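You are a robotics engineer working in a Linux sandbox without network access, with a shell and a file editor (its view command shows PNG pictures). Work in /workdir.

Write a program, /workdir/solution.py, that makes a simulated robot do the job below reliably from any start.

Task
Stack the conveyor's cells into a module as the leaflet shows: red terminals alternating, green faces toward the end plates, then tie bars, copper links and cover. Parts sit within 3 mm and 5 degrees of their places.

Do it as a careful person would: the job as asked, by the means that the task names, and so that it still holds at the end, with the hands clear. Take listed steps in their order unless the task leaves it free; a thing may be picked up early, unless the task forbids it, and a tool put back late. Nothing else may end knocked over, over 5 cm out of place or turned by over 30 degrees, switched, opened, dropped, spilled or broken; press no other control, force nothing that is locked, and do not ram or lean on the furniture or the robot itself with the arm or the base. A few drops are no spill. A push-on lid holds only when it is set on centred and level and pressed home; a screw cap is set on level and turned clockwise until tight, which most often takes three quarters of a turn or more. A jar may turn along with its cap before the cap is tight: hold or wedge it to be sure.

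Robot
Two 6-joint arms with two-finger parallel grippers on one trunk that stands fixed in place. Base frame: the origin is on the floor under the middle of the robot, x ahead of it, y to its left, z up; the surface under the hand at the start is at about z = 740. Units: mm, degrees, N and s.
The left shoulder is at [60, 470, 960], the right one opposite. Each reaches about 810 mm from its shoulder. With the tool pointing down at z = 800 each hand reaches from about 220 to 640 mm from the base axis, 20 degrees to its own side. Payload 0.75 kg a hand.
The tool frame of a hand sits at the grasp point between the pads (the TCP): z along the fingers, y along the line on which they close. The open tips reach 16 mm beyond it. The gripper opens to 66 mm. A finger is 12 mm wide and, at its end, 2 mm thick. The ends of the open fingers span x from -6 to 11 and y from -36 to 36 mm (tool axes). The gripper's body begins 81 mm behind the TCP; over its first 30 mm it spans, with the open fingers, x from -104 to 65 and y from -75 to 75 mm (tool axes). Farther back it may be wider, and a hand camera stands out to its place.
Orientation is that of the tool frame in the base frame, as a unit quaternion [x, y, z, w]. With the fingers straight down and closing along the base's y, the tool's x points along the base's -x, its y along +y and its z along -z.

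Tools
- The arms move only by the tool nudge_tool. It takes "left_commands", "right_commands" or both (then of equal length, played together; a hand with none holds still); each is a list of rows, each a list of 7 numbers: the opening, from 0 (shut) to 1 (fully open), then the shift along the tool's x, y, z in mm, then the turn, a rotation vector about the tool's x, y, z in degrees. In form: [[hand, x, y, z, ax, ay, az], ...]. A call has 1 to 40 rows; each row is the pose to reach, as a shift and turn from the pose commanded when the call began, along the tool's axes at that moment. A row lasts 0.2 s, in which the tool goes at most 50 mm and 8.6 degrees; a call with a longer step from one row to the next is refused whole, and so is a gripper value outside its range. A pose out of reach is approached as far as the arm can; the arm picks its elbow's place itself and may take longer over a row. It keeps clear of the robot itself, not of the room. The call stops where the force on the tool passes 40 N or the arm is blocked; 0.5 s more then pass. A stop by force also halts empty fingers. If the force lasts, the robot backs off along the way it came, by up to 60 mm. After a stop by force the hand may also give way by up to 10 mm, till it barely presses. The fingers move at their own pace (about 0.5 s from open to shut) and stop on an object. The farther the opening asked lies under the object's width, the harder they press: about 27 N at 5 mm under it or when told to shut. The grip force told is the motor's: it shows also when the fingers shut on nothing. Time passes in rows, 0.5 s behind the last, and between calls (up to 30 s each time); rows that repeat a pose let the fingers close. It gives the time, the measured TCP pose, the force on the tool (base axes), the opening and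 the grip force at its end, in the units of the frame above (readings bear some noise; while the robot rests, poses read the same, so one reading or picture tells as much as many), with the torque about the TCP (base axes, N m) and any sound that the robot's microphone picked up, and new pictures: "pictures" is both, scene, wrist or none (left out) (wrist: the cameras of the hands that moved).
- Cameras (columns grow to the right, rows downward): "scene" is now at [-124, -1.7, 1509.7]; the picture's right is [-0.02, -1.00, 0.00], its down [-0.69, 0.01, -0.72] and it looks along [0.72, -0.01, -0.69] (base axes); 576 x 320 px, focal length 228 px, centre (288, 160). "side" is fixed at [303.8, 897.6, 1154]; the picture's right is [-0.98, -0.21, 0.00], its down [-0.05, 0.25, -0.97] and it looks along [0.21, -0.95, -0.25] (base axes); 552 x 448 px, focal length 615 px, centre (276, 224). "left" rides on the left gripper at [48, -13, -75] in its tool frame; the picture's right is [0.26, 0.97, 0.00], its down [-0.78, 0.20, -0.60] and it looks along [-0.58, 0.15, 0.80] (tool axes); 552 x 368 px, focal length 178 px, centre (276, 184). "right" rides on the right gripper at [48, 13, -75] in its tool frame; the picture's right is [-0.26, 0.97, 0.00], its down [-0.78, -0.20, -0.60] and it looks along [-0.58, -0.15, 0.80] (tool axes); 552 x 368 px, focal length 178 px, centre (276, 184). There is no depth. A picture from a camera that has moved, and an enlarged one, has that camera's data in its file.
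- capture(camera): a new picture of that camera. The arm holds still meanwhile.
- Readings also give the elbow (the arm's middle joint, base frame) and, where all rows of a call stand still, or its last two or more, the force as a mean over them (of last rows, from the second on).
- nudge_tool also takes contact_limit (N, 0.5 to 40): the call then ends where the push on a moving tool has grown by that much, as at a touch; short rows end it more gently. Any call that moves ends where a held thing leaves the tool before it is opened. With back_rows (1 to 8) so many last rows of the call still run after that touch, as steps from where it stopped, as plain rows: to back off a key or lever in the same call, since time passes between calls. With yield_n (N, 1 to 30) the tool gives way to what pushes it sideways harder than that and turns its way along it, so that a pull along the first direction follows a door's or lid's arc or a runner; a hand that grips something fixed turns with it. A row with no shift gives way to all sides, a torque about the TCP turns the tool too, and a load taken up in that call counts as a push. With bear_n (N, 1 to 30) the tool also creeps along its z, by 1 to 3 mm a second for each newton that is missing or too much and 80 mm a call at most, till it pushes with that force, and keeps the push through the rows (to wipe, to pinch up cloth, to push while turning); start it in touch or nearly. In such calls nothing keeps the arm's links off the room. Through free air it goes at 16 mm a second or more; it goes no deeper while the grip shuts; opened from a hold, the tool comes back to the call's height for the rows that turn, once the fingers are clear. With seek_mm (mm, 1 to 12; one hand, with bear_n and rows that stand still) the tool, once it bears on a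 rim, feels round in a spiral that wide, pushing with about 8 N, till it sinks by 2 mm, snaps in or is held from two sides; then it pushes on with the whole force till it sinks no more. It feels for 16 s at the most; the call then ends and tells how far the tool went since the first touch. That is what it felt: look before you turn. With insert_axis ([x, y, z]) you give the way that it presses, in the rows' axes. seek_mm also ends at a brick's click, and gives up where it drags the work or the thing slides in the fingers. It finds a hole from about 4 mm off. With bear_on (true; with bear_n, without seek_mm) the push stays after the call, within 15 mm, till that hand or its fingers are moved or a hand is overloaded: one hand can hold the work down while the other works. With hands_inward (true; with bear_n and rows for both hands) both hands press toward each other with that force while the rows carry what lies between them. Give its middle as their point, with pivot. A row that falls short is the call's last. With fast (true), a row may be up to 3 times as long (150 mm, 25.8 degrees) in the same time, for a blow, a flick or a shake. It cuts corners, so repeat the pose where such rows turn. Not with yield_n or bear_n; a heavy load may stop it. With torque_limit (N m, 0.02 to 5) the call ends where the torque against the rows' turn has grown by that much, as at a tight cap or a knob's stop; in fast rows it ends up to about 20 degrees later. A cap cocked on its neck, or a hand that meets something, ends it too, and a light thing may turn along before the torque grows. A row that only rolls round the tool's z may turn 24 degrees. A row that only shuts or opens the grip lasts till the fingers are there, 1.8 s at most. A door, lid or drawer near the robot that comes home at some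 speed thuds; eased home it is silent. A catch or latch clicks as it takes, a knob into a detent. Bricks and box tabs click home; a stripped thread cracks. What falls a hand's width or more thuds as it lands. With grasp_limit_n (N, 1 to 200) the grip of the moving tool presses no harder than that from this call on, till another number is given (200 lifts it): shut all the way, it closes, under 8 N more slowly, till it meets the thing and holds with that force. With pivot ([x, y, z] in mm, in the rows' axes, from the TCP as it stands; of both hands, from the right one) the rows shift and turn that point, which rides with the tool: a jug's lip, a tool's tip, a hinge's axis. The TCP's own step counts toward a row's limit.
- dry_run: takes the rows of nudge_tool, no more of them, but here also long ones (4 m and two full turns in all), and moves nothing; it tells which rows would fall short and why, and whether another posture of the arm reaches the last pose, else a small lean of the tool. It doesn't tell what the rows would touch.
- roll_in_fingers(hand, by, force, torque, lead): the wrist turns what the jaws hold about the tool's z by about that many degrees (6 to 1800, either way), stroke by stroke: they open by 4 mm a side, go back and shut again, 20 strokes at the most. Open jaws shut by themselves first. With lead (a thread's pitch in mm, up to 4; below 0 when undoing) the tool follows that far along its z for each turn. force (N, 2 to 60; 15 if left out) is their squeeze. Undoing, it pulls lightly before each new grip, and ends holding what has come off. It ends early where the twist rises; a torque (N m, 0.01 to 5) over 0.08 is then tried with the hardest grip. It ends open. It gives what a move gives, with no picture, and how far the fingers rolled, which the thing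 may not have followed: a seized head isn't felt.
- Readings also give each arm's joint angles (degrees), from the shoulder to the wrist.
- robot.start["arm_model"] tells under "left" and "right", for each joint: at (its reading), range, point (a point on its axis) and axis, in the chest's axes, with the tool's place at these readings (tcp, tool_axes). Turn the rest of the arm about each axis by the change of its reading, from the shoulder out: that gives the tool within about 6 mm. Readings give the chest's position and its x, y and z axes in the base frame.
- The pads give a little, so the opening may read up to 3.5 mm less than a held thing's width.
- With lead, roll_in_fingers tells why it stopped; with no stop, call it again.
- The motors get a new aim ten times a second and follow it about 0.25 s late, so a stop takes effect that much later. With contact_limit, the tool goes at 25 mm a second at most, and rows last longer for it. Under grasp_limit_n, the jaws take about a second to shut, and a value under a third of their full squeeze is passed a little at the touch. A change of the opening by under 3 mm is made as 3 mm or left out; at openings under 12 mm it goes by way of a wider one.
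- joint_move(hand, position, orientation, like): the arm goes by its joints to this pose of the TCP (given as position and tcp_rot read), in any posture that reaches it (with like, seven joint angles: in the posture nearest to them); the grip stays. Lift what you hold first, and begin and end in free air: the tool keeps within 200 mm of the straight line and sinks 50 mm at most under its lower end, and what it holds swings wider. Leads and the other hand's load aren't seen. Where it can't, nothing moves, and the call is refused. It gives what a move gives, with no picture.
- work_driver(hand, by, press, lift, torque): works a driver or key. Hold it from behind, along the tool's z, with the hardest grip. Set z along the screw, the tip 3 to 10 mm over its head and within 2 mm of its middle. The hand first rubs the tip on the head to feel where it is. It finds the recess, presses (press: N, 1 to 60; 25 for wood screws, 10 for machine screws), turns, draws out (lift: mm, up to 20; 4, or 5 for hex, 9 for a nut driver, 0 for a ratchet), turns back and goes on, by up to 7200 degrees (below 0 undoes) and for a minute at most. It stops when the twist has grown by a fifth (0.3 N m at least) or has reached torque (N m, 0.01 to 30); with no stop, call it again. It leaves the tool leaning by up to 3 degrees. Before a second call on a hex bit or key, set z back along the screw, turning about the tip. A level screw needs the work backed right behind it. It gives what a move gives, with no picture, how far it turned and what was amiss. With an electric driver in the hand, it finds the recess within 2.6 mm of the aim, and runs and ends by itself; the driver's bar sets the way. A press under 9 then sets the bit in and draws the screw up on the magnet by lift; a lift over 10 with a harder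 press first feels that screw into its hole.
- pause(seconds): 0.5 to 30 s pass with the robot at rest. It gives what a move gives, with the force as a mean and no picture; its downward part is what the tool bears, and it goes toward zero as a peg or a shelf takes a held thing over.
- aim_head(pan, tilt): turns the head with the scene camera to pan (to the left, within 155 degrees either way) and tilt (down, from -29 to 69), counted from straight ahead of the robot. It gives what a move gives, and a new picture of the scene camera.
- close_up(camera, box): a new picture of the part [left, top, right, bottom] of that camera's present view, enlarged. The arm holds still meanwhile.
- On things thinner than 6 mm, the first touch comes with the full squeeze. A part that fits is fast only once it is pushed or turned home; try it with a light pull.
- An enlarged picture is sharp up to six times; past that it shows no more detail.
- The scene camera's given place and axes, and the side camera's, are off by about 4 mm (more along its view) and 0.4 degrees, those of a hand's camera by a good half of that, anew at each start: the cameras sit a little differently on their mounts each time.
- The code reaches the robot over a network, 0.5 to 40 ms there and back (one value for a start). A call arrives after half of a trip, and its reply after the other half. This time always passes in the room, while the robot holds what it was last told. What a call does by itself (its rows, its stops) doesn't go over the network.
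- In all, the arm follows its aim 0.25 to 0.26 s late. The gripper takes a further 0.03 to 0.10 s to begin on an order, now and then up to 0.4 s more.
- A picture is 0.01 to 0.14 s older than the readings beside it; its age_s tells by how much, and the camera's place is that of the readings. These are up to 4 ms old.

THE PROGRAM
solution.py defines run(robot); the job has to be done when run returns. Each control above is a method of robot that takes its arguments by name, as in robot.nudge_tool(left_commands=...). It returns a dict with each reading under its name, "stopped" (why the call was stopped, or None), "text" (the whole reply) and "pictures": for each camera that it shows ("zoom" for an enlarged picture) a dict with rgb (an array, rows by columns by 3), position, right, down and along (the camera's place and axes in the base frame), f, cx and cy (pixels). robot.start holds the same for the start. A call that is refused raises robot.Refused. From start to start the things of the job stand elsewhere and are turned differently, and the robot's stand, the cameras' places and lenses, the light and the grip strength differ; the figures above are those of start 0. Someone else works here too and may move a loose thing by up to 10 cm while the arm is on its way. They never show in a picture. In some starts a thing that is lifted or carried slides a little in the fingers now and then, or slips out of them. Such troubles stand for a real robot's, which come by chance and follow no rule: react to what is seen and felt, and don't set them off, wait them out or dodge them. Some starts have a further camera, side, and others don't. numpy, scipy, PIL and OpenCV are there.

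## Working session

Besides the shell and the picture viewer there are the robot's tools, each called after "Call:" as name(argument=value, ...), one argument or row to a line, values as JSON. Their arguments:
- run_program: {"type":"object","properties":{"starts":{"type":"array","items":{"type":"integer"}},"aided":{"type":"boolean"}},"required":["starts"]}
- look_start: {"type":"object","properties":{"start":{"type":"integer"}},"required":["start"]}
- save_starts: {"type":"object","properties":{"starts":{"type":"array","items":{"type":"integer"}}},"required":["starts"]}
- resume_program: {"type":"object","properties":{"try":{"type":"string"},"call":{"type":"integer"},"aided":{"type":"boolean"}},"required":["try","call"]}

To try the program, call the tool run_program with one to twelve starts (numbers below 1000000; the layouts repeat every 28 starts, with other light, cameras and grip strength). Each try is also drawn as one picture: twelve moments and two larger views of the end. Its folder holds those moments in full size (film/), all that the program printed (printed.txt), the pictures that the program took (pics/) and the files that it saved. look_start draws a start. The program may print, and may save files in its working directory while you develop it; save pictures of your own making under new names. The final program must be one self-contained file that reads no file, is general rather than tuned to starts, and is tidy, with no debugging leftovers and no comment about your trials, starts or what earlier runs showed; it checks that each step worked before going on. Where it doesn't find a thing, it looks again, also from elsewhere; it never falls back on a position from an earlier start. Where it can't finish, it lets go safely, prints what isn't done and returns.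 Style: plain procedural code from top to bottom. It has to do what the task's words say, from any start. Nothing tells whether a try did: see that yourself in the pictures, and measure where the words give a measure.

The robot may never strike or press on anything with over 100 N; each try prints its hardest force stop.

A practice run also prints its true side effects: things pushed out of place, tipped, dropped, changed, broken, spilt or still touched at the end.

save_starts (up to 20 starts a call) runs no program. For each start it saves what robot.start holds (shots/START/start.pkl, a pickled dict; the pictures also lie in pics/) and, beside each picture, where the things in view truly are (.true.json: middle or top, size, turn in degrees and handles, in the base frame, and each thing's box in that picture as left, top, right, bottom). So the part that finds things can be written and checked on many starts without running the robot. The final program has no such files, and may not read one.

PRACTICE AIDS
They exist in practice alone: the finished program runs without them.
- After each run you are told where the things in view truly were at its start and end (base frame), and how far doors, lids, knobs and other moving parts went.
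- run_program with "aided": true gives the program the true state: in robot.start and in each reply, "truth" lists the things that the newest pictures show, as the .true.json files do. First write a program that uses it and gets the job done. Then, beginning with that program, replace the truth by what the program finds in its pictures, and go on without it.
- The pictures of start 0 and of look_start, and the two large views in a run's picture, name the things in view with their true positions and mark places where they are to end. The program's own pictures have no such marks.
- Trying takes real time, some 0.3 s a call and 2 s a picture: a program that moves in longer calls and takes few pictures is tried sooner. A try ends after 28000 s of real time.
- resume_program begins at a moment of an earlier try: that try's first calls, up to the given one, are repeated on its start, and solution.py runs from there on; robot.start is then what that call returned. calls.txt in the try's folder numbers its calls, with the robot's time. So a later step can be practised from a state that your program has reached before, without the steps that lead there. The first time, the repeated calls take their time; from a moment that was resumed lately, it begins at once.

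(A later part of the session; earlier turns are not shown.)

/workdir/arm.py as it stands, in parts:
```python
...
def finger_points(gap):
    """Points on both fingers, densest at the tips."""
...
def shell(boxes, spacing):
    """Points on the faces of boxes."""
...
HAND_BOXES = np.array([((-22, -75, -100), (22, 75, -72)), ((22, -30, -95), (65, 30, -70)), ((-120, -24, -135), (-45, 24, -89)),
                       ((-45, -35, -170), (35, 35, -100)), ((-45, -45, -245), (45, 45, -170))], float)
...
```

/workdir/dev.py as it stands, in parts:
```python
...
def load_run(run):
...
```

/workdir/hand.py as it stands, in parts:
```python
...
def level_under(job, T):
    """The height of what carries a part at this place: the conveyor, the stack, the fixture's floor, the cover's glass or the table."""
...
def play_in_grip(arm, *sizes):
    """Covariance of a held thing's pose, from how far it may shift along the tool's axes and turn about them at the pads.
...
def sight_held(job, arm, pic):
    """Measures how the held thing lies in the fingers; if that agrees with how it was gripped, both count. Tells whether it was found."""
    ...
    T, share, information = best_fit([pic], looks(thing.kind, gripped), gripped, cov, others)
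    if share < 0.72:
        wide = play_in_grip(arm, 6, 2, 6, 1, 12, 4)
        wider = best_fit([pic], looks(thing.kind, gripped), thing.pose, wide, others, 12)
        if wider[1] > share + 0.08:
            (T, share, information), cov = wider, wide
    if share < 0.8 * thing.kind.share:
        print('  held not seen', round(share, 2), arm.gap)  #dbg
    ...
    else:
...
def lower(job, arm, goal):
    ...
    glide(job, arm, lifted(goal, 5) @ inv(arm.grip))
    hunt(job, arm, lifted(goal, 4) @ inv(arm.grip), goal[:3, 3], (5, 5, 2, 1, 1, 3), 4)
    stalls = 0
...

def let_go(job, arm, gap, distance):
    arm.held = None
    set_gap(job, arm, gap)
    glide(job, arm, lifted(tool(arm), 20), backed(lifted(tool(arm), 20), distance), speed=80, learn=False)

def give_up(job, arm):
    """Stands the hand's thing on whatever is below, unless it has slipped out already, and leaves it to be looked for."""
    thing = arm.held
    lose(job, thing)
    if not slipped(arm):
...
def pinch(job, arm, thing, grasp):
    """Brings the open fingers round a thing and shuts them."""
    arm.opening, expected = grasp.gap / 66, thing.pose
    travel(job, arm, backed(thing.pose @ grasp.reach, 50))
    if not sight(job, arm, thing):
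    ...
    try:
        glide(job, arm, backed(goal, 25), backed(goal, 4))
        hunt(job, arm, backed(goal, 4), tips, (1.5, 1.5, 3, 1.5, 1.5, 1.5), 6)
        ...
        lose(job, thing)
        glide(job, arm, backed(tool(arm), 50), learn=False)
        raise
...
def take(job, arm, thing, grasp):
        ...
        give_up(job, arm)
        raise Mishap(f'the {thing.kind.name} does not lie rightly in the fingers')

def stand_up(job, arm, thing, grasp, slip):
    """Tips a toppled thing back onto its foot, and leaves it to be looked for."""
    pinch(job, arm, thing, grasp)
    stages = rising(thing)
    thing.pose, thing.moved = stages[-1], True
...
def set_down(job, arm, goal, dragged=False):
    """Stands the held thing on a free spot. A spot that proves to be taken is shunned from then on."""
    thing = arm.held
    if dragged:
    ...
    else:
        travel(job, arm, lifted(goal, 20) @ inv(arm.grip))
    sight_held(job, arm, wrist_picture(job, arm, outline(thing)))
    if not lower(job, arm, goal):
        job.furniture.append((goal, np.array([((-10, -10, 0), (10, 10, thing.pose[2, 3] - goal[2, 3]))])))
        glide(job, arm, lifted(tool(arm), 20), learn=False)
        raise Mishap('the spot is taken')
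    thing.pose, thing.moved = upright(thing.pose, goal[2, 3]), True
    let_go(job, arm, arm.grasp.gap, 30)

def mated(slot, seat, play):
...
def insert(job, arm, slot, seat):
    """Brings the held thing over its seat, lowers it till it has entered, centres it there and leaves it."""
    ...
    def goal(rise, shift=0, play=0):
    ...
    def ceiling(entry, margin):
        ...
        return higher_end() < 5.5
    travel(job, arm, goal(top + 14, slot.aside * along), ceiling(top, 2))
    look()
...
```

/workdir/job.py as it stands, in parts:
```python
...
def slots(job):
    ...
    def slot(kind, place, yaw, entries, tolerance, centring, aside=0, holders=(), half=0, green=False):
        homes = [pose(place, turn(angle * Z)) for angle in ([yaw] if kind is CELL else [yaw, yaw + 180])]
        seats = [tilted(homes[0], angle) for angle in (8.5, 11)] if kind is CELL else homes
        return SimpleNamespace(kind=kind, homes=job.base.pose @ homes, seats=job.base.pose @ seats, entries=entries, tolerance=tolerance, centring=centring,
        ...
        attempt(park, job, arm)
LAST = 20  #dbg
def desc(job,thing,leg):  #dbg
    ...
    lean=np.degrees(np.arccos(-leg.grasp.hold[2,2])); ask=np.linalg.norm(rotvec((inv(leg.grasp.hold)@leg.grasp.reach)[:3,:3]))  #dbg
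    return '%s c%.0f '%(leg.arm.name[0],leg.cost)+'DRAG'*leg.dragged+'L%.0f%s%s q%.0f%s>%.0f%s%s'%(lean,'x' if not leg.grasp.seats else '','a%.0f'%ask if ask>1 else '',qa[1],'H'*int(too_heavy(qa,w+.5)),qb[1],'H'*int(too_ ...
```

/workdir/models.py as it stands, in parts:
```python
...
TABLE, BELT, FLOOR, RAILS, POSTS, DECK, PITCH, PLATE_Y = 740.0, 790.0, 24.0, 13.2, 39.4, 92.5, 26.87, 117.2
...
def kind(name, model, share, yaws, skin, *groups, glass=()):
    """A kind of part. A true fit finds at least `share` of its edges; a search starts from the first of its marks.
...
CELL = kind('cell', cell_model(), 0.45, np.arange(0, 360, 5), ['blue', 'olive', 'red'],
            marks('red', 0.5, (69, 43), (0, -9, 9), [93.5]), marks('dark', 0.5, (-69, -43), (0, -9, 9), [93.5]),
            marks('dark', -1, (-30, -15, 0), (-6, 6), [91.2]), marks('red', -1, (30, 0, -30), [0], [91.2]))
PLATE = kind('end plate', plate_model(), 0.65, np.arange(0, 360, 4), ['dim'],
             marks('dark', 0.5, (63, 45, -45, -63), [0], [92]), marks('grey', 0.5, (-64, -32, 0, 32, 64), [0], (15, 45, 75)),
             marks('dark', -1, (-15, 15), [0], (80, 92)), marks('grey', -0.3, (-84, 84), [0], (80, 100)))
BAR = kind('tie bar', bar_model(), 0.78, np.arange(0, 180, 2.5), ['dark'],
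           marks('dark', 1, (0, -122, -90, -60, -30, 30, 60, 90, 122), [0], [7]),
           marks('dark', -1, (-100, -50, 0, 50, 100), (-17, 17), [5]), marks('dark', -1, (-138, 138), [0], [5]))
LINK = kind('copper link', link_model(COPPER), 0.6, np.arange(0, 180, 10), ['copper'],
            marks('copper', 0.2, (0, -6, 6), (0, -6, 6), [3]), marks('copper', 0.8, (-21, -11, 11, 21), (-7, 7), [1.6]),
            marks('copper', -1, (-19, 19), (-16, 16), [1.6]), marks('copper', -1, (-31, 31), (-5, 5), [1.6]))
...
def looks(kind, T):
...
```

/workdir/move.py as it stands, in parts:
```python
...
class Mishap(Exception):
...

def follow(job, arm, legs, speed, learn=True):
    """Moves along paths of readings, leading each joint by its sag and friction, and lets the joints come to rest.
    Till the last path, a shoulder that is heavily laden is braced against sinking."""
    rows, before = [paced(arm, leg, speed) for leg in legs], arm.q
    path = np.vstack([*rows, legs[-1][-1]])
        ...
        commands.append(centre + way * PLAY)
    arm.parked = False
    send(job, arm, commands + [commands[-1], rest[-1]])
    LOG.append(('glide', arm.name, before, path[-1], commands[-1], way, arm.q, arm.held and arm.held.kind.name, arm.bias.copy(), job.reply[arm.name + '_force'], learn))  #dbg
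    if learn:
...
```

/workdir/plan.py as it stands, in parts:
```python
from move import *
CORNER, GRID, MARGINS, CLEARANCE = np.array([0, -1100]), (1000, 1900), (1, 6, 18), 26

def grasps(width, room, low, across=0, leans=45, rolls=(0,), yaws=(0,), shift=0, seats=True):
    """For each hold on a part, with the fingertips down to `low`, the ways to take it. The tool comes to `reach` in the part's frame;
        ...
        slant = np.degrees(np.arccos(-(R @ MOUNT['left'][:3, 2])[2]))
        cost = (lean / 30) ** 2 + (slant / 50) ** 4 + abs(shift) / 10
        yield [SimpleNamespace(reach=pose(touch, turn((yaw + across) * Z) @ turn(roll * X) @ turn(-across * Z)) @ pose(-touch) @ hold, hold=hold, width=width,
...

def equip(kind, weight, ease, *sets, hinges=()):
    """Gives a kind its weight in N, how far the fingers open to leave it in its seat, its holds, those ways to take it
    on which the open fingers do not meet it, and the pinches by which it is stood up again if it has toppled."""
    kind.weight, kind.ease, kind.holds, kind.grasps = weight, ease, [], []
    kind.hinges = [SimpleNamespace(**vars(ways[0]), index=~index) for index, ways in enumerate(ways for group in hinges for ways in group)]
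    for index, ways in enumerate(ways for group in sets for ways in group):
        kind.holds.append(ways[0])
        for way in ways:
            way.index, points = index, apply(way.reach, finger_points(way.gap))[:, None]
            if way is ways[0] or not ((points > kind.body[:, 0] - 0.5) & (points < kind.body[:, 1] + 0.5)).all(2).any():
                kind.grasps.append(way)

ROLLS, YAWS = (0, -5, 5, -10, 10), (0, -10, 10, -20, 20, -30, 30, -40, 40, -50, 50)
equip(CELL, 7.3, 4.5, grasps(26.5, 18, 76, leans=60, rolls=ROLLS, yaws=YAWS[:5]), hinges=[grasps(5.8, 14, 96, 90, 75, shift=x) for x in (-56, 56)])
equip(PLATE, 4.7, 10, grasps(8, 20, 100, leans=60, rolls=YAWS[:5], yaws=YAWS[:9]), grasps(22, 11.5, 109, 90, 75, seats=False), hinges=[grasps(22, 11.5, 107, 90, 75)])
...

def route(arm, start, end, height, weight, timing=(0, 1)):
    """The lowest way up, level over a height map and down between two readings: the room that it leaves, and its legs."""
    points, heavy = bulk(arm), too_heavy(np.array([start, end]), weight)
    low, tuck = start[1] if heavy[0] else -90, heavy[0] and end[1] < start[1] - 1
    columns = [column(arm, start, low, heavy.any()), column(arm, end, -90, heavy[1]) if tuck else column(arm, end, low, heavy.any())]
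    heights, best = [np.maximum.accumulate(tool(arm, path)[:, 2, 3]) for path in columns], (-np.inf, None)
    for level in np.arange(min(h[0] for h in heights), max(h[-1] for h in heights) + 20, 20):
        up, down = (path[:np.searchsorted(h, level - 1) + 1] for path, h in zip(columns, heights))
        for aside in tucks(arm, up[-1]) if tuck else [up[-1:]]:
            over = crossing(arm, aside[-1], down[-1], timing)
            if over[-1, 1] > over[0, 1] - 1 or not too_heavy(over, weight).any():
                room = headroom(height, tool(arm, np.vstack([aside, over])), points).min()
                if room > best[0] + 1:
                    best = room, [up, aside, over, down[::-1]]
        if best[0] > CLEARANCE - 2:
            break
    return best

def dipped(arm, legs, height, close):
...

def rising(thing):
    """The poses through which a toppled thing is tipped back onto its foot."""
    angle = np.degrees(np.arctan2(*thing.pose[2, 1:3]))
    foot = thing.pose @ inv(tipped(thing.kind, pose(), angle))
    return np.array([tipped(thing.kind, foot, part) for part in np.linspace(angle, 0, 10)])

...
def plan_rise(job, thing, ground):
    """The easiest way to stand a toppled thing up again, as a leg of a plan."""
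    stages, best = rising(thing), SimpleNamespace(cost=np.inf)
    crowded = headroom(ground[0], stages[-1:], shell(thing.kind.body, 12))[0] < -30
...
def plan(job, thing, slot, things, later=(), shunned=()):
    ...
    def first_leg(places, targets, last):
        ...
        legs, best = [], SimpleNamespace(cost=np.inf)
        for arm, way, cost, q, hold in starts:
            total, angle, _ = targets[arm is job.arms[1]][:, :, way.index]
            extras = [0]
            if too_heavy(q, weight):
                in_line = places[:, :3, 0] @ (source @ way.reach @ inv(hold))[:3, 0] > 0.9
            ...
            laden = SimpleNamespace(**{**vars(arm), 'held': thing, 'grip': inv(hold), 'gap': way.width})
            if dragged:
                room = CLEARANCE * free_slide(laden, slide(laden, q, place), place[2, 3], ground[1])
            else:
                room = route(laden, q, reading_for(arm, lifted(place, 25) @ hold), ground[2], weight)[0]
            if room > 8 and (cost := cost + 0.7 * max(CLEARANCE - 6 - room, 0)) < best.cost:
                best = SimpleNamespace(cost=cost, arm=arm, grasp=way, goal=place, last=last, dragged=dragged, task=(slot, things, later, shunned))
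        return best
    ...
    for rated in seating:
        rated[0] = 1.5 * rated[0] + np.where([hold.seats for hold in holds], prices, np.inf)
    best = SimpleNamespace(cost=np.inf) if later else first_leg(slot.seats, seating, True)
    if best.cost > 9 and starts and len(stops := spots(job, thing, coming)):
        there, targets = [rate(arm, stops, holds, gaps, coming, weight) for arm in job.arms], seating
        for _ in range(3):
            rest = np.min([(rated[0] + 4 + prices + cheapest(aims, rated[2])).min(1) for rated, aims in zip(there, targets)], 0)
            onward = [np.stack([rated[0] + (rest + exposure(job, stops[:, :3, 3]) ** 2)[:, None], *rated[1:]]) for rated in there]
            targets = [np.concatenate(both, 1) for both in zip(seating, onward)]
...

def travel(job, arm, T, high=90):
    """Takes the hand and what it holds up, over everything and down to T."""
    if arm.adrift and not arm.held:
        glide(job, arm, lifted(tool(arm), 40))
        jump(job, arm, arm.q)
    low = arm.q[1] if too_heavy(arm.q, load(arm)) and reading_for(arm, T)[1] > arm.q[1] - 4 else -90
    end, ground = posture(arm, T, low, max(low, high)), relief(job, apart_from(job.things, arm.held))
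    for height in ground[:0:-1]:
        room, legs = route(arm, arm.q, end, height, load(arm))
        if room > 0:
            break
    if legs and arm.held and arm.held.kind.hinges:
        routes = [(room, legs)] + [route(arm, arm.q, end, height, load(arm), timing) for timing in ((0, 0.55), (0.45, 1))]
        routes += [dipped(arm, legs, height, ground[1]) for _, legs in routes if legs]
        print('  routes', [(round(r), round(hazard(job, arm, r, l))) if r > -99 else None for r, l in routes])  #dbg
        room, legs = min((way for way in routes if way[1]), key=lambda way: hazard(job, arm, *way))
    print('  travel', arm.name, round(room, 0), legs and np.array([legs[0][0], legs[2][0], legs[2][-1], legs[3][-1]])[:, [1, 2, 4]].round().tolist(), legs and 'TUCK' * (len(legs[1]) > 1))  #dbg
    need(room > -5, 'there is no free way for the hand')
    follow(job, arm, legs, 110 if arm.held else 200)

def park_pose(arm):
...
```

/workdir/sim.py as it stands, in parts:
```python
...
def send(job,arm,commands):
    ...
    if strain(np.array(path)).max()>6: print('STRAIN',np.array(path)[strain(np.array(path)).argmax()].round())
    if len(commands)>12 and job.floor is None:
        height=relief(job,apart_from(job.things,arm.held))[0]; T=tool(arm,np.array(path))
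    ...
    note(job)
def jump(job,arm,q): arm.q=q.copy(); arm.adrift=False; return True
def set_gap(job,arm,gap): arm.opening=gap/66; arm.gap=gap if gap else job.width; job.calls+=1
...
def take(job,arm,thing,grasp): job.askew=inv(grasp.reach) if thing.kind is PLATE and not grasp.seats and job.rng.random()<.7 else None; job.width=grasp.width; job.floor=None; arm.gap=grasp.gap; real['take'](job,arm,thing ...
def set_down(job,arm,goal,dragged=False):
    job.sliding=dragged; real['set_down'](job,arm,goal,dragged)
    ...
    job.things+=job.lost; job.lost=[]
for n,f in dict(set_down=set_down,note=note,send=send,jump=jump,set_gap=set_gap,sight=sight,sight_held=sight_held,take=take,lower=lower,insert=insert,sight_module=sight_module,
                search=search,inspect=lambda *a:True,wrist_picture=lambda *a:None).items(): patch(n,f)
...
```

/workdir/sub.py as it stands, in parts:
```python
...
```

View /workdir/tmp/m.png

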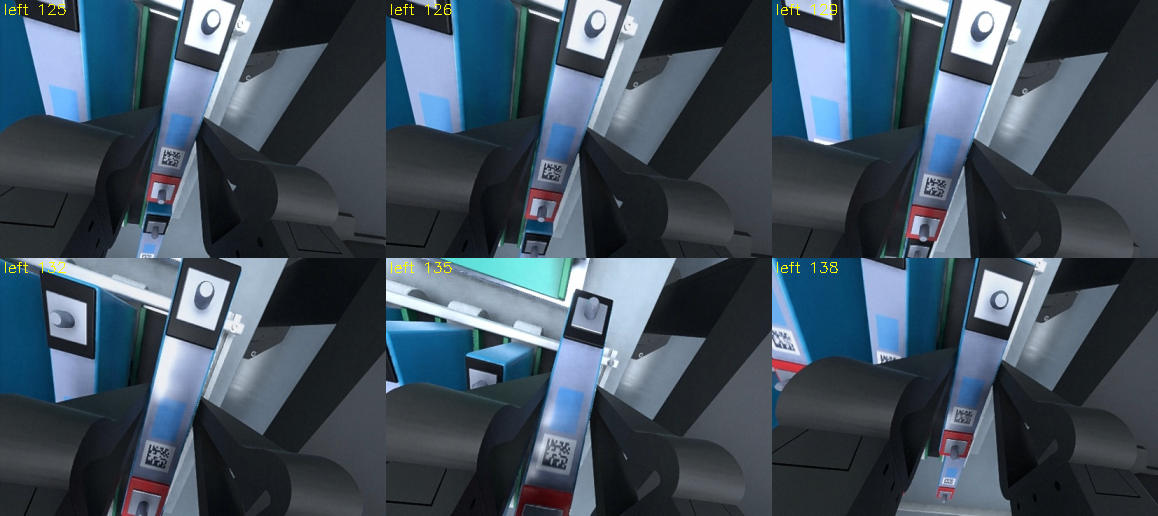

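```bash
cd /workdir && python3 - <<'EOF'
from sub import sub
sub('plan.py',
('yaws=(0,), shift=0, seats=True):','yaws=(0,), shift=0, seats=True, price=0):'),
('cost = (lean / 30) ** 2 + (slant / 50) ** 4 + abs(shift) / 10','cost = price + (lean / 30) ** 2 + (slant / 50) ** 4 + abs(shift) / 10'),
('''def equip(kind, weight''','''def meets(kind, points, margin):
    return ((points[:, None] > kind.body[:, 0] - margin) & (points[:, None] < kind.body[:, 1] + margin)).all(2).any()

def overlap(kind, hold):
    """How far the fingertips reach below a part's top."""
    return kind.body[:, 1, 2].max() - apply(hold, (0, 0, 16))[2]

def equip(kind, weight'''),
('''    on which the open fingers do not meet it, and''','''    on which neither the open fingers nor the hand meet it, and'''),
('''    for index, ways in enumerate(ways for group in sets for ways in group):
        kind.holds.append(ways[0])
        for way in ways:
            way.index, points = index, apply(way.reach, finger_points(way.gap))[:, None]
            if way is ways[0] or not ((points > kind.body[:, 0] - 0.5) & (points < kind.body[:, 1] + 0.5)).all(2).any():
                kind.grasps.append(way)
''','''    for straight_way, *others in (ways for group in sets for ways in group):
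        if not meets(kind, apply(straight_way.hold, shell(HAND_BOXES[:3], 8)), 5):
            for way in [straight_way] + [way for way in others if not meets(kind, apply(way.reach, finger_points(way.gap)), 0.5)]:
                way.index = len(kind.holds)
                kind.grasps.append(way)
            kind.holds.append(straight_way)
'''),
('''equip(CELL, 7.3, 4.5, grasps(26.5, 18, 76, leans=60, rolls=ROLLS, yaws=YAWS[:5]), hinges=''',
'''equip(CELL, 7.3, 4.5, *(grasps(26.5, 18, low, leans=60, rolls=ROLLS, yaws=YAWS[:5], price=price) for low, price in ((42, 0), (58, 2), (76, 5))),
      hinges='''),
('''def rising(thing):
    """The poses through which a toppled thing is tipped back onto its foot."""
    angle = np.degrees(np.arctan2(*thing.pose[2, 1:3]))
    foot = thing.pose @ inv(tipped(thing.kind, pose(), angle))
    return np.array([tipped(thing.kind, foot, part) for part in np.linspace(angle, 0, 10)])''',
'''def rising(kind, T):
    """The poses through which a part that leans or lies is tipped back onto its foot."""
    angle = np.degrees(np.arctan2(*T[2, 1:3]))
    foot = T @ inv(tipped(kind, pose(), angle))
    return np.array([tipped(kind, foot, part) for part in np.linspace(angle, 0, 10)])'''),
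('stages, best = rising(thing), ','stages, best = rising(thing.kind, thing.pose), '),
('''        rated[0] = 1.5 * rated[0] + np.where([hold.seats for hold in holds], prices, np.inf)''',
'''        rated[0] = 1.5 * rated[0] + np.where([hold.seats for hold in holds], prices, np.inf) + np.arange(len(slot.seats))[:, None] * 0.3 * (thing.kind is CELL)'''),
)
sub('hand.py',
('stages = rising(thing)','stages = rising(thing.kind, thing.pose)'),
('''def let_go(job, arm, gap, distance):
    arm.held = None
    set_gap(job, arm, gap)
    glide(job, arm, lifted(tool(arm), 20), backed(lifted(tool(arm), 20), distance), speed=80, learn=False)
''','''def let_go(job, arm, gap, distance):
    """Opens the fingers and draws them off. As they slide along a cell that stands on edge, they let it down toward its foot."""
    free = lifted(tool(arm), 20)
    if arm.held and arm.held.kind is CELL and not slipped(arm):
        free = rising(CELL, tool(arm) @ arm.grip)[5] @ backed(inv(arm.grip), overlap(CELL, inv(arm.grip)) - 7)
    arm.held = None
    set_gap(job, arm, gap)
    glide(job, arm, free, backed(free, distance), speed=70, learn=False)
'''),
('''    arm.opening, expected = grasp.gap / 66, thing.pose
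    travel(job, arm, backed(thing.pose @ grasp.reach, 50))''','''    arm.opening, expected, depth = grasp.gap / 66, thing.pose, max(overlap(thing.kind, grasp.hold) - 2, 25)
    travel(job, arm, backed(thing.pose @ grasp.reach, depth + 25))'''),
('glide(job, arm, backed(goal, 25), backed(goal, 4))','glide(job, arm, backed(goal, depth), backed(goal, 4))'),
('glide(job, arm, backed(tool(arm), 50), learn=False)','glide(job, arm, backed(tool(arm), depth + 25), learn=False)'),
)
sub('job.py',('for angle in (8.5, 11)]','for angle in (8.5, 11, 14.5, 18, 21)]'))
EOF
python3 - <<'EOF'
import time; t=time.time()
from offline import *
print(time.time()-t)
for k in (CELL,PLATE,BAR,LINK,COVER):
    print(k.name,len(k.holds),len(k.grasps))
for h in CELL.holds:
    if abs(h.hold[1,1]-1)<.01: print('(%.0f,%.0f,%d)'%(overlap(CELL,h.hold),np.degrees(np.arctan2(h.hold[0,2],-h.hold[2,2])),sum(w.index==h.index for w in CELL.grasps)),end=' ')
EOF
cd bak10 && python3 -c "
from plan import *
for k in (CELL,PLATE,BAR,LINK,COVER): print(k.name,len(k.holds),len(k.grasps))"
```

```text
1.1993260383605957
cell 86 1734
end plate 76 1556
tie bar 26 130
copper link 44 96
cover 82 1034
(58,30,15) (59,23,17) (60,15,19) (61,8,23) (62,0,21) (61,-7,23) (60,-15,19) (59,-22,17) (58,-30,15) (40,60,13) (40,53,13) (41,45,13) (42,38,15) (42,30,19) (43,23,23) (44,15,25) (45,8,25) (46,0,25) (45,-7,25) (44,-15,25) (43,-22,23) (42,-30,19) (42,-37,15) (41,-45,13) (40,-52,13) (40,-60,13) (22,60,15) (22,53,15) (23,45,23) (24,38,25) (24,30,25) (25,23,25) (26,15,25) (27,8,25) (28,0,25) (27,-7,25) (26,-15,25) (25,-22,25) (24,-30,25) (24,-37,25) (23,-45,23) (22,-52,15) (22,-60,15) cell 34 762
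end plate 76 1556
tie bar 26 130
copper link 44 96
cover 86 1046
```

```bash
cd /workdir && python3 - <<'EOF'
from sub import sub
sub('plan.py',('((42, 0), (58, 2), (76, 5))','((42, 0), (50, 1), (60, 2.5), (76, 5))'))
EOF
cat > a38.py <<'EOF'
"""sight_held on slid pictures"""
from offline import *
import hand as H
LOG_,P=load_run('runs/035_start69')
job=load_job('runs/035_start69','end'); arm=job.arms[0]
g0=[p for p in P if p['call']==125][0]['held'][1]
for p in P:
    if p['tag']=='left' and p['held']:
        thing=part(CELL,p['tool']@g0); arm.q=p['q']; arm.error=p['error']; arm.offset=pose(); arm.held=thing; arm.grip=arm.gripped=g0; arm.grasp=CELL.holds[4]
        held=p['tool']@p['held'][1]
        job.things=[part(KINDS[n],T) for n,T in p['things'] if np.abs(T-held).max()>1e-3]+[thing]
        t=time.time(); print(p['call'],end=' '); H.sight_held(job,arm,p); print('      %.1fs'%(time.time()-t),'foot z %.0f'%thing.pose[2,3])
EOF
python3 a38.py
python3 - <<'EOF'
import sys; sys.path.insert(0,'/workdir')
from sub import sub
sub('hand.py',('''    if share < 0.72:
        wide = play_in_grip(arm, 6, 2, 6, 1, 12, 4)
        wider = best_fit([pic], looks(thing.kind, gripped), thing.pose, wide, others, 12)
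        if wider[1] > share + 0.08:
            (T, share, information), cov = wider, wide
''','''    for drop in np.arange(0, max(overlap(thing.kind, inv(arm.grip)) - 12, 1), 10):
        if share < 0.72:
            wide = play_in_grip(arm, 6, 2, 6, 1, 12, 4)
            wider = best_fit([pic], looks(thing.kind, gripped), lifted(thing.pose, -drop), wide, others, 12)
            if wider[1] > share + 0.08:
                (T, share, information), cov = wider, wide
'''))
EOF
python3 a38.py
```

```text
Traceback (most recent call last):
  File "/workdir/a38.py", line 5, in <module>
    job=load_job('runs/035_start69','end'); arm=job.arms[0]
  File "/workdir/offline.py", line 10, in load_job
    def load_job(run,label): return Unpk(io.BytesIO(pickle.load(open(run+'/marks.pkl','rb'))[label][1])).load()
                                                    ~~~~~~~~~~~~~~~~~~~~~~~~~~~~~~~~~~~~~~~~^^^^^^^
KeyError: 'end'
Traceback (most recent call last):
  File "/workdir/a38.py", line 5, in <module>
    job=load_job('runs/035_start69','end'); arm=job.arms[0]
  File "/workdir/offline.py", line 10, in load_job
    def load_job(run,label): return Unpk(io.BytesIO(pickle.load(open(run+'/marks.pkl','rb'))[label][1])).load()
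                                                    ~~~~~~~~~~~~~~~~~~~~~~~~~~~~~~~~~~~~~~~~^^^^^^^
KeyError: 'end'
```

```bash
cd /workdir && sed -i "s#load_job('runs/035_start69','end')#load_job('runs/034_start69','s1')#" a38.py && python3 a38.py
```

```text
125   held 0.88 [-6.37 -0.14 31.18 -0.04 -0.77 -0.31] [1.2  0.34 0.18 0.23 0.75 0.08] 108 32.0
      1.0s foot z 790
126   held 0.88 [-6.5   0.05 31.18 -0.18 -0.85 -0.31] [1.17 0.31 0.16 0.21 0.73 0.07] 109 32.0
      0.9s foot z 790
129   held 0.85 [-6.16 -0.73 31.37  0.31 -0.59 -0.18] [1.16 0.31 0.16 0.21 0.72 0.06] 109 32.0
      0.8s foot z 803
132   held 0.87 [-24.58   1.51  23.28  -2.38 -11.35   1.32] [1.08 0.3  0.21 0.24 0.66 0.14] 727 32.0
      0.7s foot z 813
135   held 0.89 [-55.9    0.14  -5.63  -2.13 -37.36   1.49] [1.14 0.17 0.34 0.24 0.58 0.43] 6413 32.0
      2.1s foot z 843
138   held 0.83 [-17.53  -0.66  26.28   0.4    0.34  -0.25] [1.19 0.27 0.16 0.18 0.75 0.07] 381 32.0
      0.6s foot z 812
141   held 0.84 [-18.59  -0.38  25.79   0.21  -0.5   -0.29] [1.08 0.21 0.12 0.14 0.68 0.06] 397 32.0
      1.1s foot z 797
```

```bash
cd /workdir && python3 - <<'EOF'
from sub import sub
sub('move.py',
('''def follow(job, arm, legs, speed, learn=True):
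    """Moves along paths of readings, leading each joint by its sag and friction, and lets the joints come to rest.
    Till the last path, a shoulder that is heavily laden is braced against sinking."""
''','''def pauses(arm, path):
    """The rows of a path after which the held thing has come a short way, shortest if that is broadside on."""
    feet, ends = tool(arm, path) @ arm.grip, np.c_[arm.held.kind.boxes[0], (1, 1)].T * [[1], [1], [0], [1]]
    steps = (np.linalg.inv(feet[:-1]) @ feet[1:] @ ends - ends)[:, :3] / [[80], [36], [70]]
    return np.flatnonzero(np.diff(np.cumsum(np.linalg.norm(steps, axis=1).max(1)) // 1)) + 1

def follow(job, arm, legs, speed, learn=True, watch=None):
    """Moves along paths of readings, leading each joint by its sag and friction, and lets the joints come to rest.
    Till the last path, a shoulder that is heavily laden is braced against sinking. At each pause, `watch` gets the readings that are due."""
'''),
('''    arm.parked = False
    send(job, arm, commands + [commands[-1], rest[-1]])
''','''    arm.parked, done = False, 0
    for row in pauses(arm, path) if watch else ():
        send(job, arm, commands[done:row + 1])
        watch(path[row])
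        done = row + 1
    send(job, arm, commands[done:] + [commands[-1], rest[-1]])
'''))
sub('plan.py',
('''def travel(job, arm, T, high=90):
    """Takes the hand and what it holds up, over everything and down to T."""
    if arm.adrift and not arm.held:
        glide(job, arm, lifted(tool(arm), 40))
        jump(job, arm, arm.q)
''','''def way_to(job, arm, T, high=90):
    """The route of the hand and what it holds up, over everything and down to T: the room that it leaves, and its legs."""
'''),
('''    follow(job, arm, legs, 110 if arm.held else 200)
''','''    return room, legs

def travel(job, arm, T):
    if arm.adrift and not arm.held:
        glide(job, arm, lifted(tool(arm), 40))
        jump(job, arm, arm.q)
    follow(job, arm, way_to(job, arm, T)[1], 200)
'''),
('''        for arm, way, cost, q, hold in starts:
            total, angle, _ = targets[arm is job.arms[1]][:, :, way.index]
            extras = [0]
''','''        for arm, way, cost, q, hold in starts:
            total, angle, _ = targets[arm is job.arms[1]][:, :, way.index]
            extras, total = [0], total + (arm.held is thing) * np.linalg.norm((places - thing.pose)[:, :2, 3], axis=1) / 40
'''))
sub('hand.py',
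('''def give_up(job, arm):''','''def leave(job, arm, goal):
    """Lowers the held thing onto a spot close below and lets it go. A spot that proves to be taken is shunned from then on."""
    thing = arm.held
    if not lower(job, arm, goal):
        job.furniture.append((goal, np.array([((-10, -10, 0), (10, 10, thing.pose[2, 3] - goal[2, 3]))])))
        glide(job, arm, lifted(tool(arm), 20), learn=False)
        raise Mishap('the spot is taken')
    thing.pose, thing.moved = upright(thing.pose, goal[2, 3]), True
    let_go(job, arm, arm.grasp.gap, 30)

def convey(job, arm, T, high=90):
    """Carries the held thing to where the tool is at T. A cell is looked at on the way, as it can slide far without leaving the fingers;
    one that has slid to the ground is left there."""
    thing, grip, (room, legs) = arm.held, arm.grip, way_to(job, arm, T, high)

    def watch(q):
        sight_held(job, arm, wrist_picture(job, arm, outline(thing)))
        drop = (apply(tool(arm, q) @ grip, thing.kind.boxes[0]) - apply(thing.pose, thing.kind.boxes[0]))[:, 2].max()
        print('  watch %.1f %.1f' % (drop, (tool(arm, q) - tool(arm))[2, 3]), thing.pose[:3, 3])  #dbg
        if drop > np.clip(room - 4, 8, 16):
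            below = upright(thing.pose, level_under(job, thing.pose))
            if (thing.pose - below)[2, 3] < 4 and lean_of(thing.pose) < 6:
                leave(job, arm, below)
            raise Mishap(f'the {thing.kind.name} hangs too low')
    follow(job, arm, legs, 110, watch=watch if thing.kind is CELL else None)

def give_up(job, arm):'''),
('''        raise Mishap(f'the {thing.kind.name} does not lie rightly in the fingers')
''','''        raise Mishap(f'the {thing.kind.name} does not lie rightly in the fingers')
    if overlap(thing.kind, inv(arm.grip)) < overlap(thing.kind, grasp.hold) - 12:
        leave(job, arm, arm.source)
        raise Mishap(f'the {thing.kind.name} has slid in the fingers')
'''),
('''    """Stands the held thing on a free spot. A spot that proves to be taken is shunned from then on."""
''','''    """Stands the held thing on a free spot."""
'''),
('''        travel(job, arm, lifted(goal, 20) @ inv(arm.grip))
    sight_held(job, arm, wrist_picture(job, arm, outline(thing)))
    if not lower(job, arm, goal):
        job.furniture.append((goal, np.array([((-10, -10, 0), (10, 10, thing.pose[2, 3] - goal[2, 3]))])))
        glide(job, arm, lifted(tool(arm), 20), learn=False)
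        raise Mishap('the spot is taken')
    thing.pose, thing.moved = upright(thing.pose, goal[2, 3]), True
    let_go(job, arm, arm.grasp.gap, 30)
''','''        convey(job, arm, lifted(goal, 20) @ inv(arm.grip))
    sight_held(job, arm, wrist_picture(job, arm, outline(thing)))
    leave(job, arm, goal)
'''),
('travel(job, arm, goal(top + 14, slot.aside * along), ceiling(top, 2))','convey(job, arm, goal(top + 14, slot.aside * along), ceiling(top, 2))'),
('''    hunt(job, arm, lifted(goal, 4) @ inv(arm.grip), goal[:3, 3], (5, 5, 2, 1, 1, 3), 4)''',
 '''    hunt(job, arm, lifted(goal, 4) @ inv(arm.grip), goal[:3, 3], (1.5, 5, 2, 1, 1, 1) if goal[2, 3] > BELT - 5 else (5, 5, 2, 1, 1, 3), 4)'''),
)
sub('sim.py',("    if len(commands)>12 and job.floor is None:","    if job.floor is None and len(commands)>12:"),
("def jump(job","""real_follow=M.follow
def follow(job,arm,legs,speed,learn=True,watch=None):
    if watch: print('PAUSES',len(pauses(arm,np.vstack([paced(arm,leg,speed) for leg in legs]))))
    real_follow(job,arm,legs,speed,learn)
def jump(job"""),("dict(set_down=set_down,note=note,","dict(follow=follow,set_down=set_down,note=note,"),
("def set_down(job,arm,goal,dragged=False):","def set_down(job,arm,goal,dragged=False):"))
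sub('job.py',("+'L%.0f%s%s q%.0f%s>%.0f%s%s'%(lean,","+('D%.0f'%(overlap(CELL,leg.grasp.hold)-12) if thing.kind is CELL else '')+'L%.0f%s%s q%.0f%s>%.0f%s%s'%(lean,"))
EOF
time python3 sim.py 0:1 4:1 && grep -E 'PLAN.*cell|CARRY c|PAUSES' tmp/sim0:1.txt | cut -c1-150
```

```text
** 0:1 71s 20 legs 29 calls 507 
** 4:1 43s 20 legs 25 calls 480 P:r c30 DRAGL38x q55H>39(161,-161,0) | K:r c21 L8 q46>22(-99,-521,0)
PLAN r c13 D46L30 q49H>53H(1,4,24) cell [337.77 116.74 790.  ]
PAUSES 17
CARRY c 35 room 28 tilt 3 [78, 96, 97, 98, 99, 98, 96, 95, 78, 58, 58, 50]
PLAN r c7 D49L8 q34>34t21/90 cell [ 461.69 -187.39  764.  ]
PAUSES 8
CARRY c 26 room 21 tilt 21 [58, 59, 72, 83, 132, 138, 114, 63, 57]
PLAN l c13 D39L23 q5>52H(-139,94,0) cell [338.68 281.82 790.  ]
PAUSES 8
CARRY c 37 room 27 tilt 1 [83, 120, 150, 179, 180, 180, 188, 179, 137, 108, 60, 20, 20]
PLAN r c6 D49L8 q37>44Ht21/69 cell [323.06 -93.92 740.  ]
PAUSES 10
CARRY c 25 room 17 tilt 20 [29, 76, 88, 89, 73, 74, 75, 54, 54]
PLAN l c12 D49L8 q33>24(-124,306,50) cell [410.26 116.9  790.  ]
PAUSES 2
CARRY c 15 room 20 tilt 1 [88, 99, 98, 92, 72]
PLAN r c10 D47L23a5 q53H>60Ht21/42 cell [336.94 118.57 790.  ]
PAUSES 9
CARRY c 27 room 22 tilt 20 [80, 96, 97, 101, 106, 100, 79, 80, 57]
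PLAN l c13 D39L23 q15>52H(-139,94,0) cell [410.4  282.07 790.  ]
PAUSES 7
CARRY c 31 room 29 tilt 1 [86, 105, 119, 117, 107, 107, 108, 98, 64, 23, 23]
PLAN r c6 D49L8 q30>43Ht21/73 cell [320.71 -93.02 740.  ]
PAUSES 16
CARRY c 55 room 26 tilt 19 [32, 79, 91, 98, 97, 97, 97, 97, 98, 99, 114, 150, 151, 152, 156, 144, 97, 57, 57]
PLAN l c14 D39L23 q38H>52H(-139,94,0) cell [554.95 282.67 790.  ]
PAUSES 10
CARRY c 41 room 25 tilt 5 [89, 144, 185, 190, 189, 190, 189, 175, 131, 105, 97, 70, 25, 19]
PLAN r c6 D49L8 q37>47Ht21/65 cell [321.79 -94.39 740.  ]
PAUSES 7
CARRY c 30 room 17 tilt 19 [32, 84, 108, 141, 155, 151, 152, 125, 74, 55]
PLAN l c14 D40L15 q40H>58H(-139,94,0) cell [482.13 117.13 790.  ]
PAUSES 6
CARRY c 26 room 25 tilt 7 [89, 106, 106, 108, 111, 99, 71, 25, 18]
PLAN r c6 D49L8 q31>51Ht21/57 cell [323.62 -92.63 740.  ]
PAUSES 16
CARRY c 55 room 19 tilt 19 [32, 83, 97, 105, 105, 105, 105, 105, 105, 105, 126, 158, 161, 160, 158, 144, 97, 57, 57]
PLAN l c13 D38L37 q48H>62Ht21/41 cell [554.48 117.36 790.  ]
PAUSES 28
CARRY c 57 room 15 tilt 24 [82, 110, 120, 119, 120, 118, 119, 118, 118, 119, 121, 148, 188, 156, 111, 113, 109, 83, 58]
PLAN l c7 D47L23 q37>59Ht21/43 cell [480.95 281.88 790.  ]
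PAUSES 11
CARRY c 25 room 34 tilt 22 [86, 93, 95, 104, 110, 111, 105, 84, 84]
real	1m56.181s
user	1m53.173s
sys	0m2.766s
```

```bash
cd /workdir && python3 - <<'EOF'
from sub import sub
sub('plan.py',
('''def route(arm, start, end, height, weight, timing=(0, 1)):
    """The lowest way up, level over a height map and down between two readings: the room that it leaves, and its legs."""
''','''def routes(arm, start, end, height, weight):
    """The lowest ways up, level over a height map and down between two readings, each as the room that it leaves and its legs.
    A part that can topple may also be turned early or late on the way, so that it need not swing over other things."""
'''),
('''    heights, best = [np.maximum.accumulate(tool(arm, path)[:, 2, 3]) for path in columns], (-np.inf, None)
    for level in np.arange(min(h[0] for h in heights), max(h[-1] for h in heights) + 20, 20):
        up, down = (path[:np.searchsorted(h, level - 1) + 1] for path, h in zip(columns, heights))
        for aside in tucks(arm, up[-1]) if tuck else [up[-1:]]:
            over = crossing(arm, aside[-1], down[-1], timing)
            if over[-1, 1] > over[0, 1] - 1 or not too_heavy(over, weight).any():
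                room = headroom(height, tool(arm, np.vstack([aside, over])), points).min()
                if room > best[0] + 1:
                    best = room, [up, aside, over, down[::-1]]
        if best[0] > CLEARANCE - 2:
            break
    return best
''','''    heights = [np.maximum.accumulate(tool(arm, path)[:, 2, 3]) for path in columns]
    for timing in TIMINGS if arm.held and arm.held.kind.hinges else TIMINGS[:1]:
        best = -np.inf, None
        for level in np.arange(min(h[0] for h in heights), max(h[-1] for h in heights) + 20, 20):
            up, down = (path[:np.searchsorted(h, level - 1) + 1] for path, h in zip(columns, heights))
            for aside in tucks(arm, up[-1]) if tuck else [up[-1:]]:
                over = crossing(arm, aside[-1], down[-1], timing)
                if over[-1, 1] > over[0, 1] - 1 or not too_heavy(over, weight).any():
                    room = headroom(height, tool(arm, np.vstack([aside, over])), points).min()
                    if room > best[0] + 1:
                        best = room, [up, aside, over, down[::-1]]
            if best[0] > CLEARANCE - 2:
                break
        if best[1]:
            yield best

def route_cost(arm, start, end, height, weight):
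    """What the best route costs for its want of room and, with a part that can topple, for how high it goes."""
    best = np.inf
    for room, legs in routes(arm, start, end, height, weight):
        peak = (tool(arm, legs[2]) @ arm.grip)[:, 2, 3].max() if arm.held.kind.hinges else 0
        if room > 8:
            best = min(best, max(CLEARANCE - 6 - room, 0) + max(peak - BELT - 70, 0) / 18)
        if best < 0.3:
            break
    return best

def stretch(A, B):
    """How far the ends of a cell-sized part go between poses."""
    turned = np.arccos(np.clip((A[..., :3, 0] * B[..., :3, 0]).sum(-1), -1, 1))
    return np.linalg.norm((A - B)[..., :2, 3], axis=-1) + 75 * turned
'''),
('''CORNER, GRID, MARGINS, CLEARANCE = np.array([0, -1100]), (1000, 1900), (1, 6, 18), 26
''','''CORNER, GRID, MARGINS, CLEARANCE = np.array([0, -1100]), (1000, 1900), (1, 6, 18), 26
TIMINGS = (0, 1), (0, 0.45), (0.45, 1), (0.75, 1)
'''),
('''total + (arm.held is thing) * np.linalg.norm((places - thing.pose)[:, :2, 3], axis=1) / 40''','''total + stretch(places, thing.pose) / (40 if arm.held is thing else 300) * (not last)'''),
('''            if dragged:
                room = CLEARANCE * free_slide(laden, slide(laden, q, place), place[2, 3], ground[1])
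            else:
                room = route(laden, q, reading_for(arm, lifted(place, 25) @ hold), ground[2], weight)[0]
            if room > 8 and (cost := cost + 0.7 * max(CLEARANCE - 6 - room, 0)) < best.cost:
''','''            if not dragged:
                cost += route_cost(laden, q, reading_for(arm, lifted(place, 25) @ hold), ground[2], weight)
            if cost < best.cost and (not dragged or free_slide(laden, slide(laden, q, place), place[2, 3], ground[1])):
'''),
('''        there, targets = [rate(arm, stops, holds, gaps, coming, weight) for arm in job.arms], seating
''','''        there, targets = [rate(arm, stops, holds, gaps, coming, weight) for arm in job.arms], seating
        detours = (stretch(stops[:, None], slot.homes).min(1) - stretch(thing.pose, slot.homes).min()) / 300 + exposure(job, stops[:, :3, 3]) ** 2
'''),
('''(rest + exposure(job, stops[:, :3, 3]) ** 2)[:, None]''','''(rest + detours)[:, None]'''),
('''        room, legs = route(arm, arm.q, end, height, load(arm))
        if room > 0:
            break
    if legs and arm.held and arm.held.kind.hinges:
        routes = [(room, legs)] + [route(arm, arm.q, end, height, load(arm), timing) for timing in ((0, 0.55), (0.45, 1))]
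        routes += [dipped(arm, legs, height, ground[1]) for _, legs in routes if legs]
        print('  routes', [(round(r), round(hazard(job, arm, r, l))) if r > -99 else None for r, l in routes])  #dbg
        room, legs = min((way for way in routes if way[1]), key=lambda way: hazard(job, arm, *way))
    print('  travel', arm.name, round(room, 0), legs and np.array([legs[0][0], legs[2][0], legs[2][-1], legs[3][-1]])[:, [1, 2, 4]].round().tolist(), legs and 'TUCK' * (len(legs[1]) > 1))  #dbg
    need(room > -5, 'there is no free way for the hand')
    return room, legs
''','''        ways = [way for way in routes(arm, arm.q, end, height, load(arm)) if way[0] > -5]
        if any(room > 0 for room, _ in ways):
            break
    need(ways, 'there is no free way for the hand')
    if arm.held and arm.held.kind.hinges:
        ways += [dipped(arm, legs, height, ground[1]) for _, legs in ways]
        print('  routes', [(round(r), round(hazard(job, arm, r, l))) if r > -99 else None for r, l in ways])  #dbg
        ways.sort(key=lambda way: hazard(job, arm, *way))
    room, legs = ways[0]; print('  travel', arm.name, round(room, 0), np.array([legs[0][0], legs[2][0], legs[2][-1], legs[3][-1]])[:, [1, 2, 4]].round().tolist(), 'TUCK' * (len(legs[1]) > 1))  #dbg
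    return ways[0]
'''))
EOF
(python3 sim.py 0:1 > tmp/a.txt & python3 sim.py 13:1; wait; cat tmp/a.txt); for s in 0 13; do grep -E 'PLAN.*cell|CARRY c' tmp/sim$s:1.txt | sed -E 's/ cell \[ *([-0-9]+)\.[0-9]* +([-0-9]+).*/ (\1,\2)/; s/CARRY c [0-9]+ room//; s/,//g' | awk '/^PLAN/{printf "\n%s", $0; next} {printf "%s", $0}' | cut -c6-190; done
```

```text
** 13:1 97s 20 legs 25 calls 439 P:l c21 DRAGL37x q54H>43H(198,259,0)
** 0:1 127s 20 legs 30 calls 549 P:r c15 DRAGL30x q55H>40(161,-116,0)

r c16 D47L23a5 q52H>60H(13424) (337116) 26 tilt 5 [81 94 94 95 96 97 98 96 96 90 73 44 44]
r c9 D48L15 q32>31t21/96 (462-156) 20 tilt 21 [57 64 89 89 90 90 91 90 91 120 145 170 178 179 170 159 111 62 56]
l c15 D49L8 q8>24(-12430650) (338281) 16 tilt 1 [83 95 98 94 75 68]
r c14 D46L30 q49H>55H(-193424) (335116) 28 tilt 4 [80 94 95 98 102 96 97 96 96 61 43]
r c9 D49L8 q34>44Ht21/69 (441-156) 16 tilt 20 [57 59 95 100 141 135 108 61 55]
l c15 D49L8 q33>24(-12430650) (410116) 18 tilt 1 [90 141 167 147 120 87 71]
r c12 D47L23a5 q52H>60Ht21/42 (336116) 15 tilt 20 [78 92 93 98 104 98 76 77 53 53]
l c13 D39L23 q15>52H(-139940) (410282) 27 tilt 1 [84 100 115 112 104 105 105 97 62 20 20]
r c7 D49L8 q37>52Ht21/55 (322-94) 21 tilt 19 [34 73 90 93 100 84 79 79 65 58]
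l c17 D40L15 q40H>58H(-139940) (482117) 21 tilt 6 [86 103 103 106 107 94 67 22 15]
r c7 D50L0 q34>51Ht21/56 (321-92) 18 tilt 19 [30 76 90 106 130 146 146 145 114 63 56]
l c19 D39L23 q38H>52H(-139940) (554282) 31 tilt 5 [92 144 182 194 193 188 150 112 111 111 98 66 25 25]
r c8 D50L0 q34>56Ht21/46 (321-93) 25 tilt 19 [32 78 89 135 152 151 149 117 62 56]
l c17 D38L37 q48H>62Ht21/41 (554117) 22 tilt 24 [83 109 117 117 116 115 115 114 113 115 115 143 185 151 112 111 108 86 58 58]
l c9 D47L23 q37>59Ht21/43 (480281) 23 tilt 22 [80 94 95 98 110 111 106 91 85]

l c15 D48L15 q16>34(-140760) (328267) 24 tilt 4 [83 94 94 94 95 136 129 91 87 41 17 17]
r c11 D48L15 q46H>51Ht21/59 (31340) 23 tilt 20 [30 76 93 94 94 95 96 95 96 97 98 109 152 175 184 176 160 104 62 62]
l c11 D47L23 q27>58Ht21/45 (400268) 19 tilt 23 [84 95 95 136 173 137 96 74 75 53 53]
l c9 D48L15 q25>54Ht21/51 (471269) 23 tilt 22 [88 98 99 99 111 149 174 185 191 192 190 147 104 80 80 58]
l c10 D49L8 q43H>53Ht21/54 (543270) 21 tilt 22 [81 105 107 123 123 102 77 63 56]
l c10 D48L15 q-0>45Ht21/70 (327433) 24 tilt 22 [83 129 152 182 183 182 148 104 104 104 104 104 104 105 105 106 111 111 107 105 81 60 60]
l c9 D48L15 q12>41Ht21/78 (399433) 20 tilt 22 [86 117 163 170 148 101 104 104 91 62 56]
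l c8 D49L8 q33>48Ht21/62 (543436) 21 tilt 21 [83 90 90 102 103 104 104 103 95 62 55]
l c8 D49L8 q21>37Ht21/84 (470434) 20 tilt 21 [85 85 86 95 100 108 102 82 82]
```

```bash
cd /workdir && sed -i 's/^LAST = 20  #dbg/LAST = 4  #dbg/' job.py && ./mk && python3 lint.py | head
```

```text
undefined ROBOT in persistent_load
undefined ROBOT in mark
undefined ROBOT in keep
undefined ROBOT in run
unused []
unused local persistent_id {'s'}
unused local persistent_load {'s'}
```

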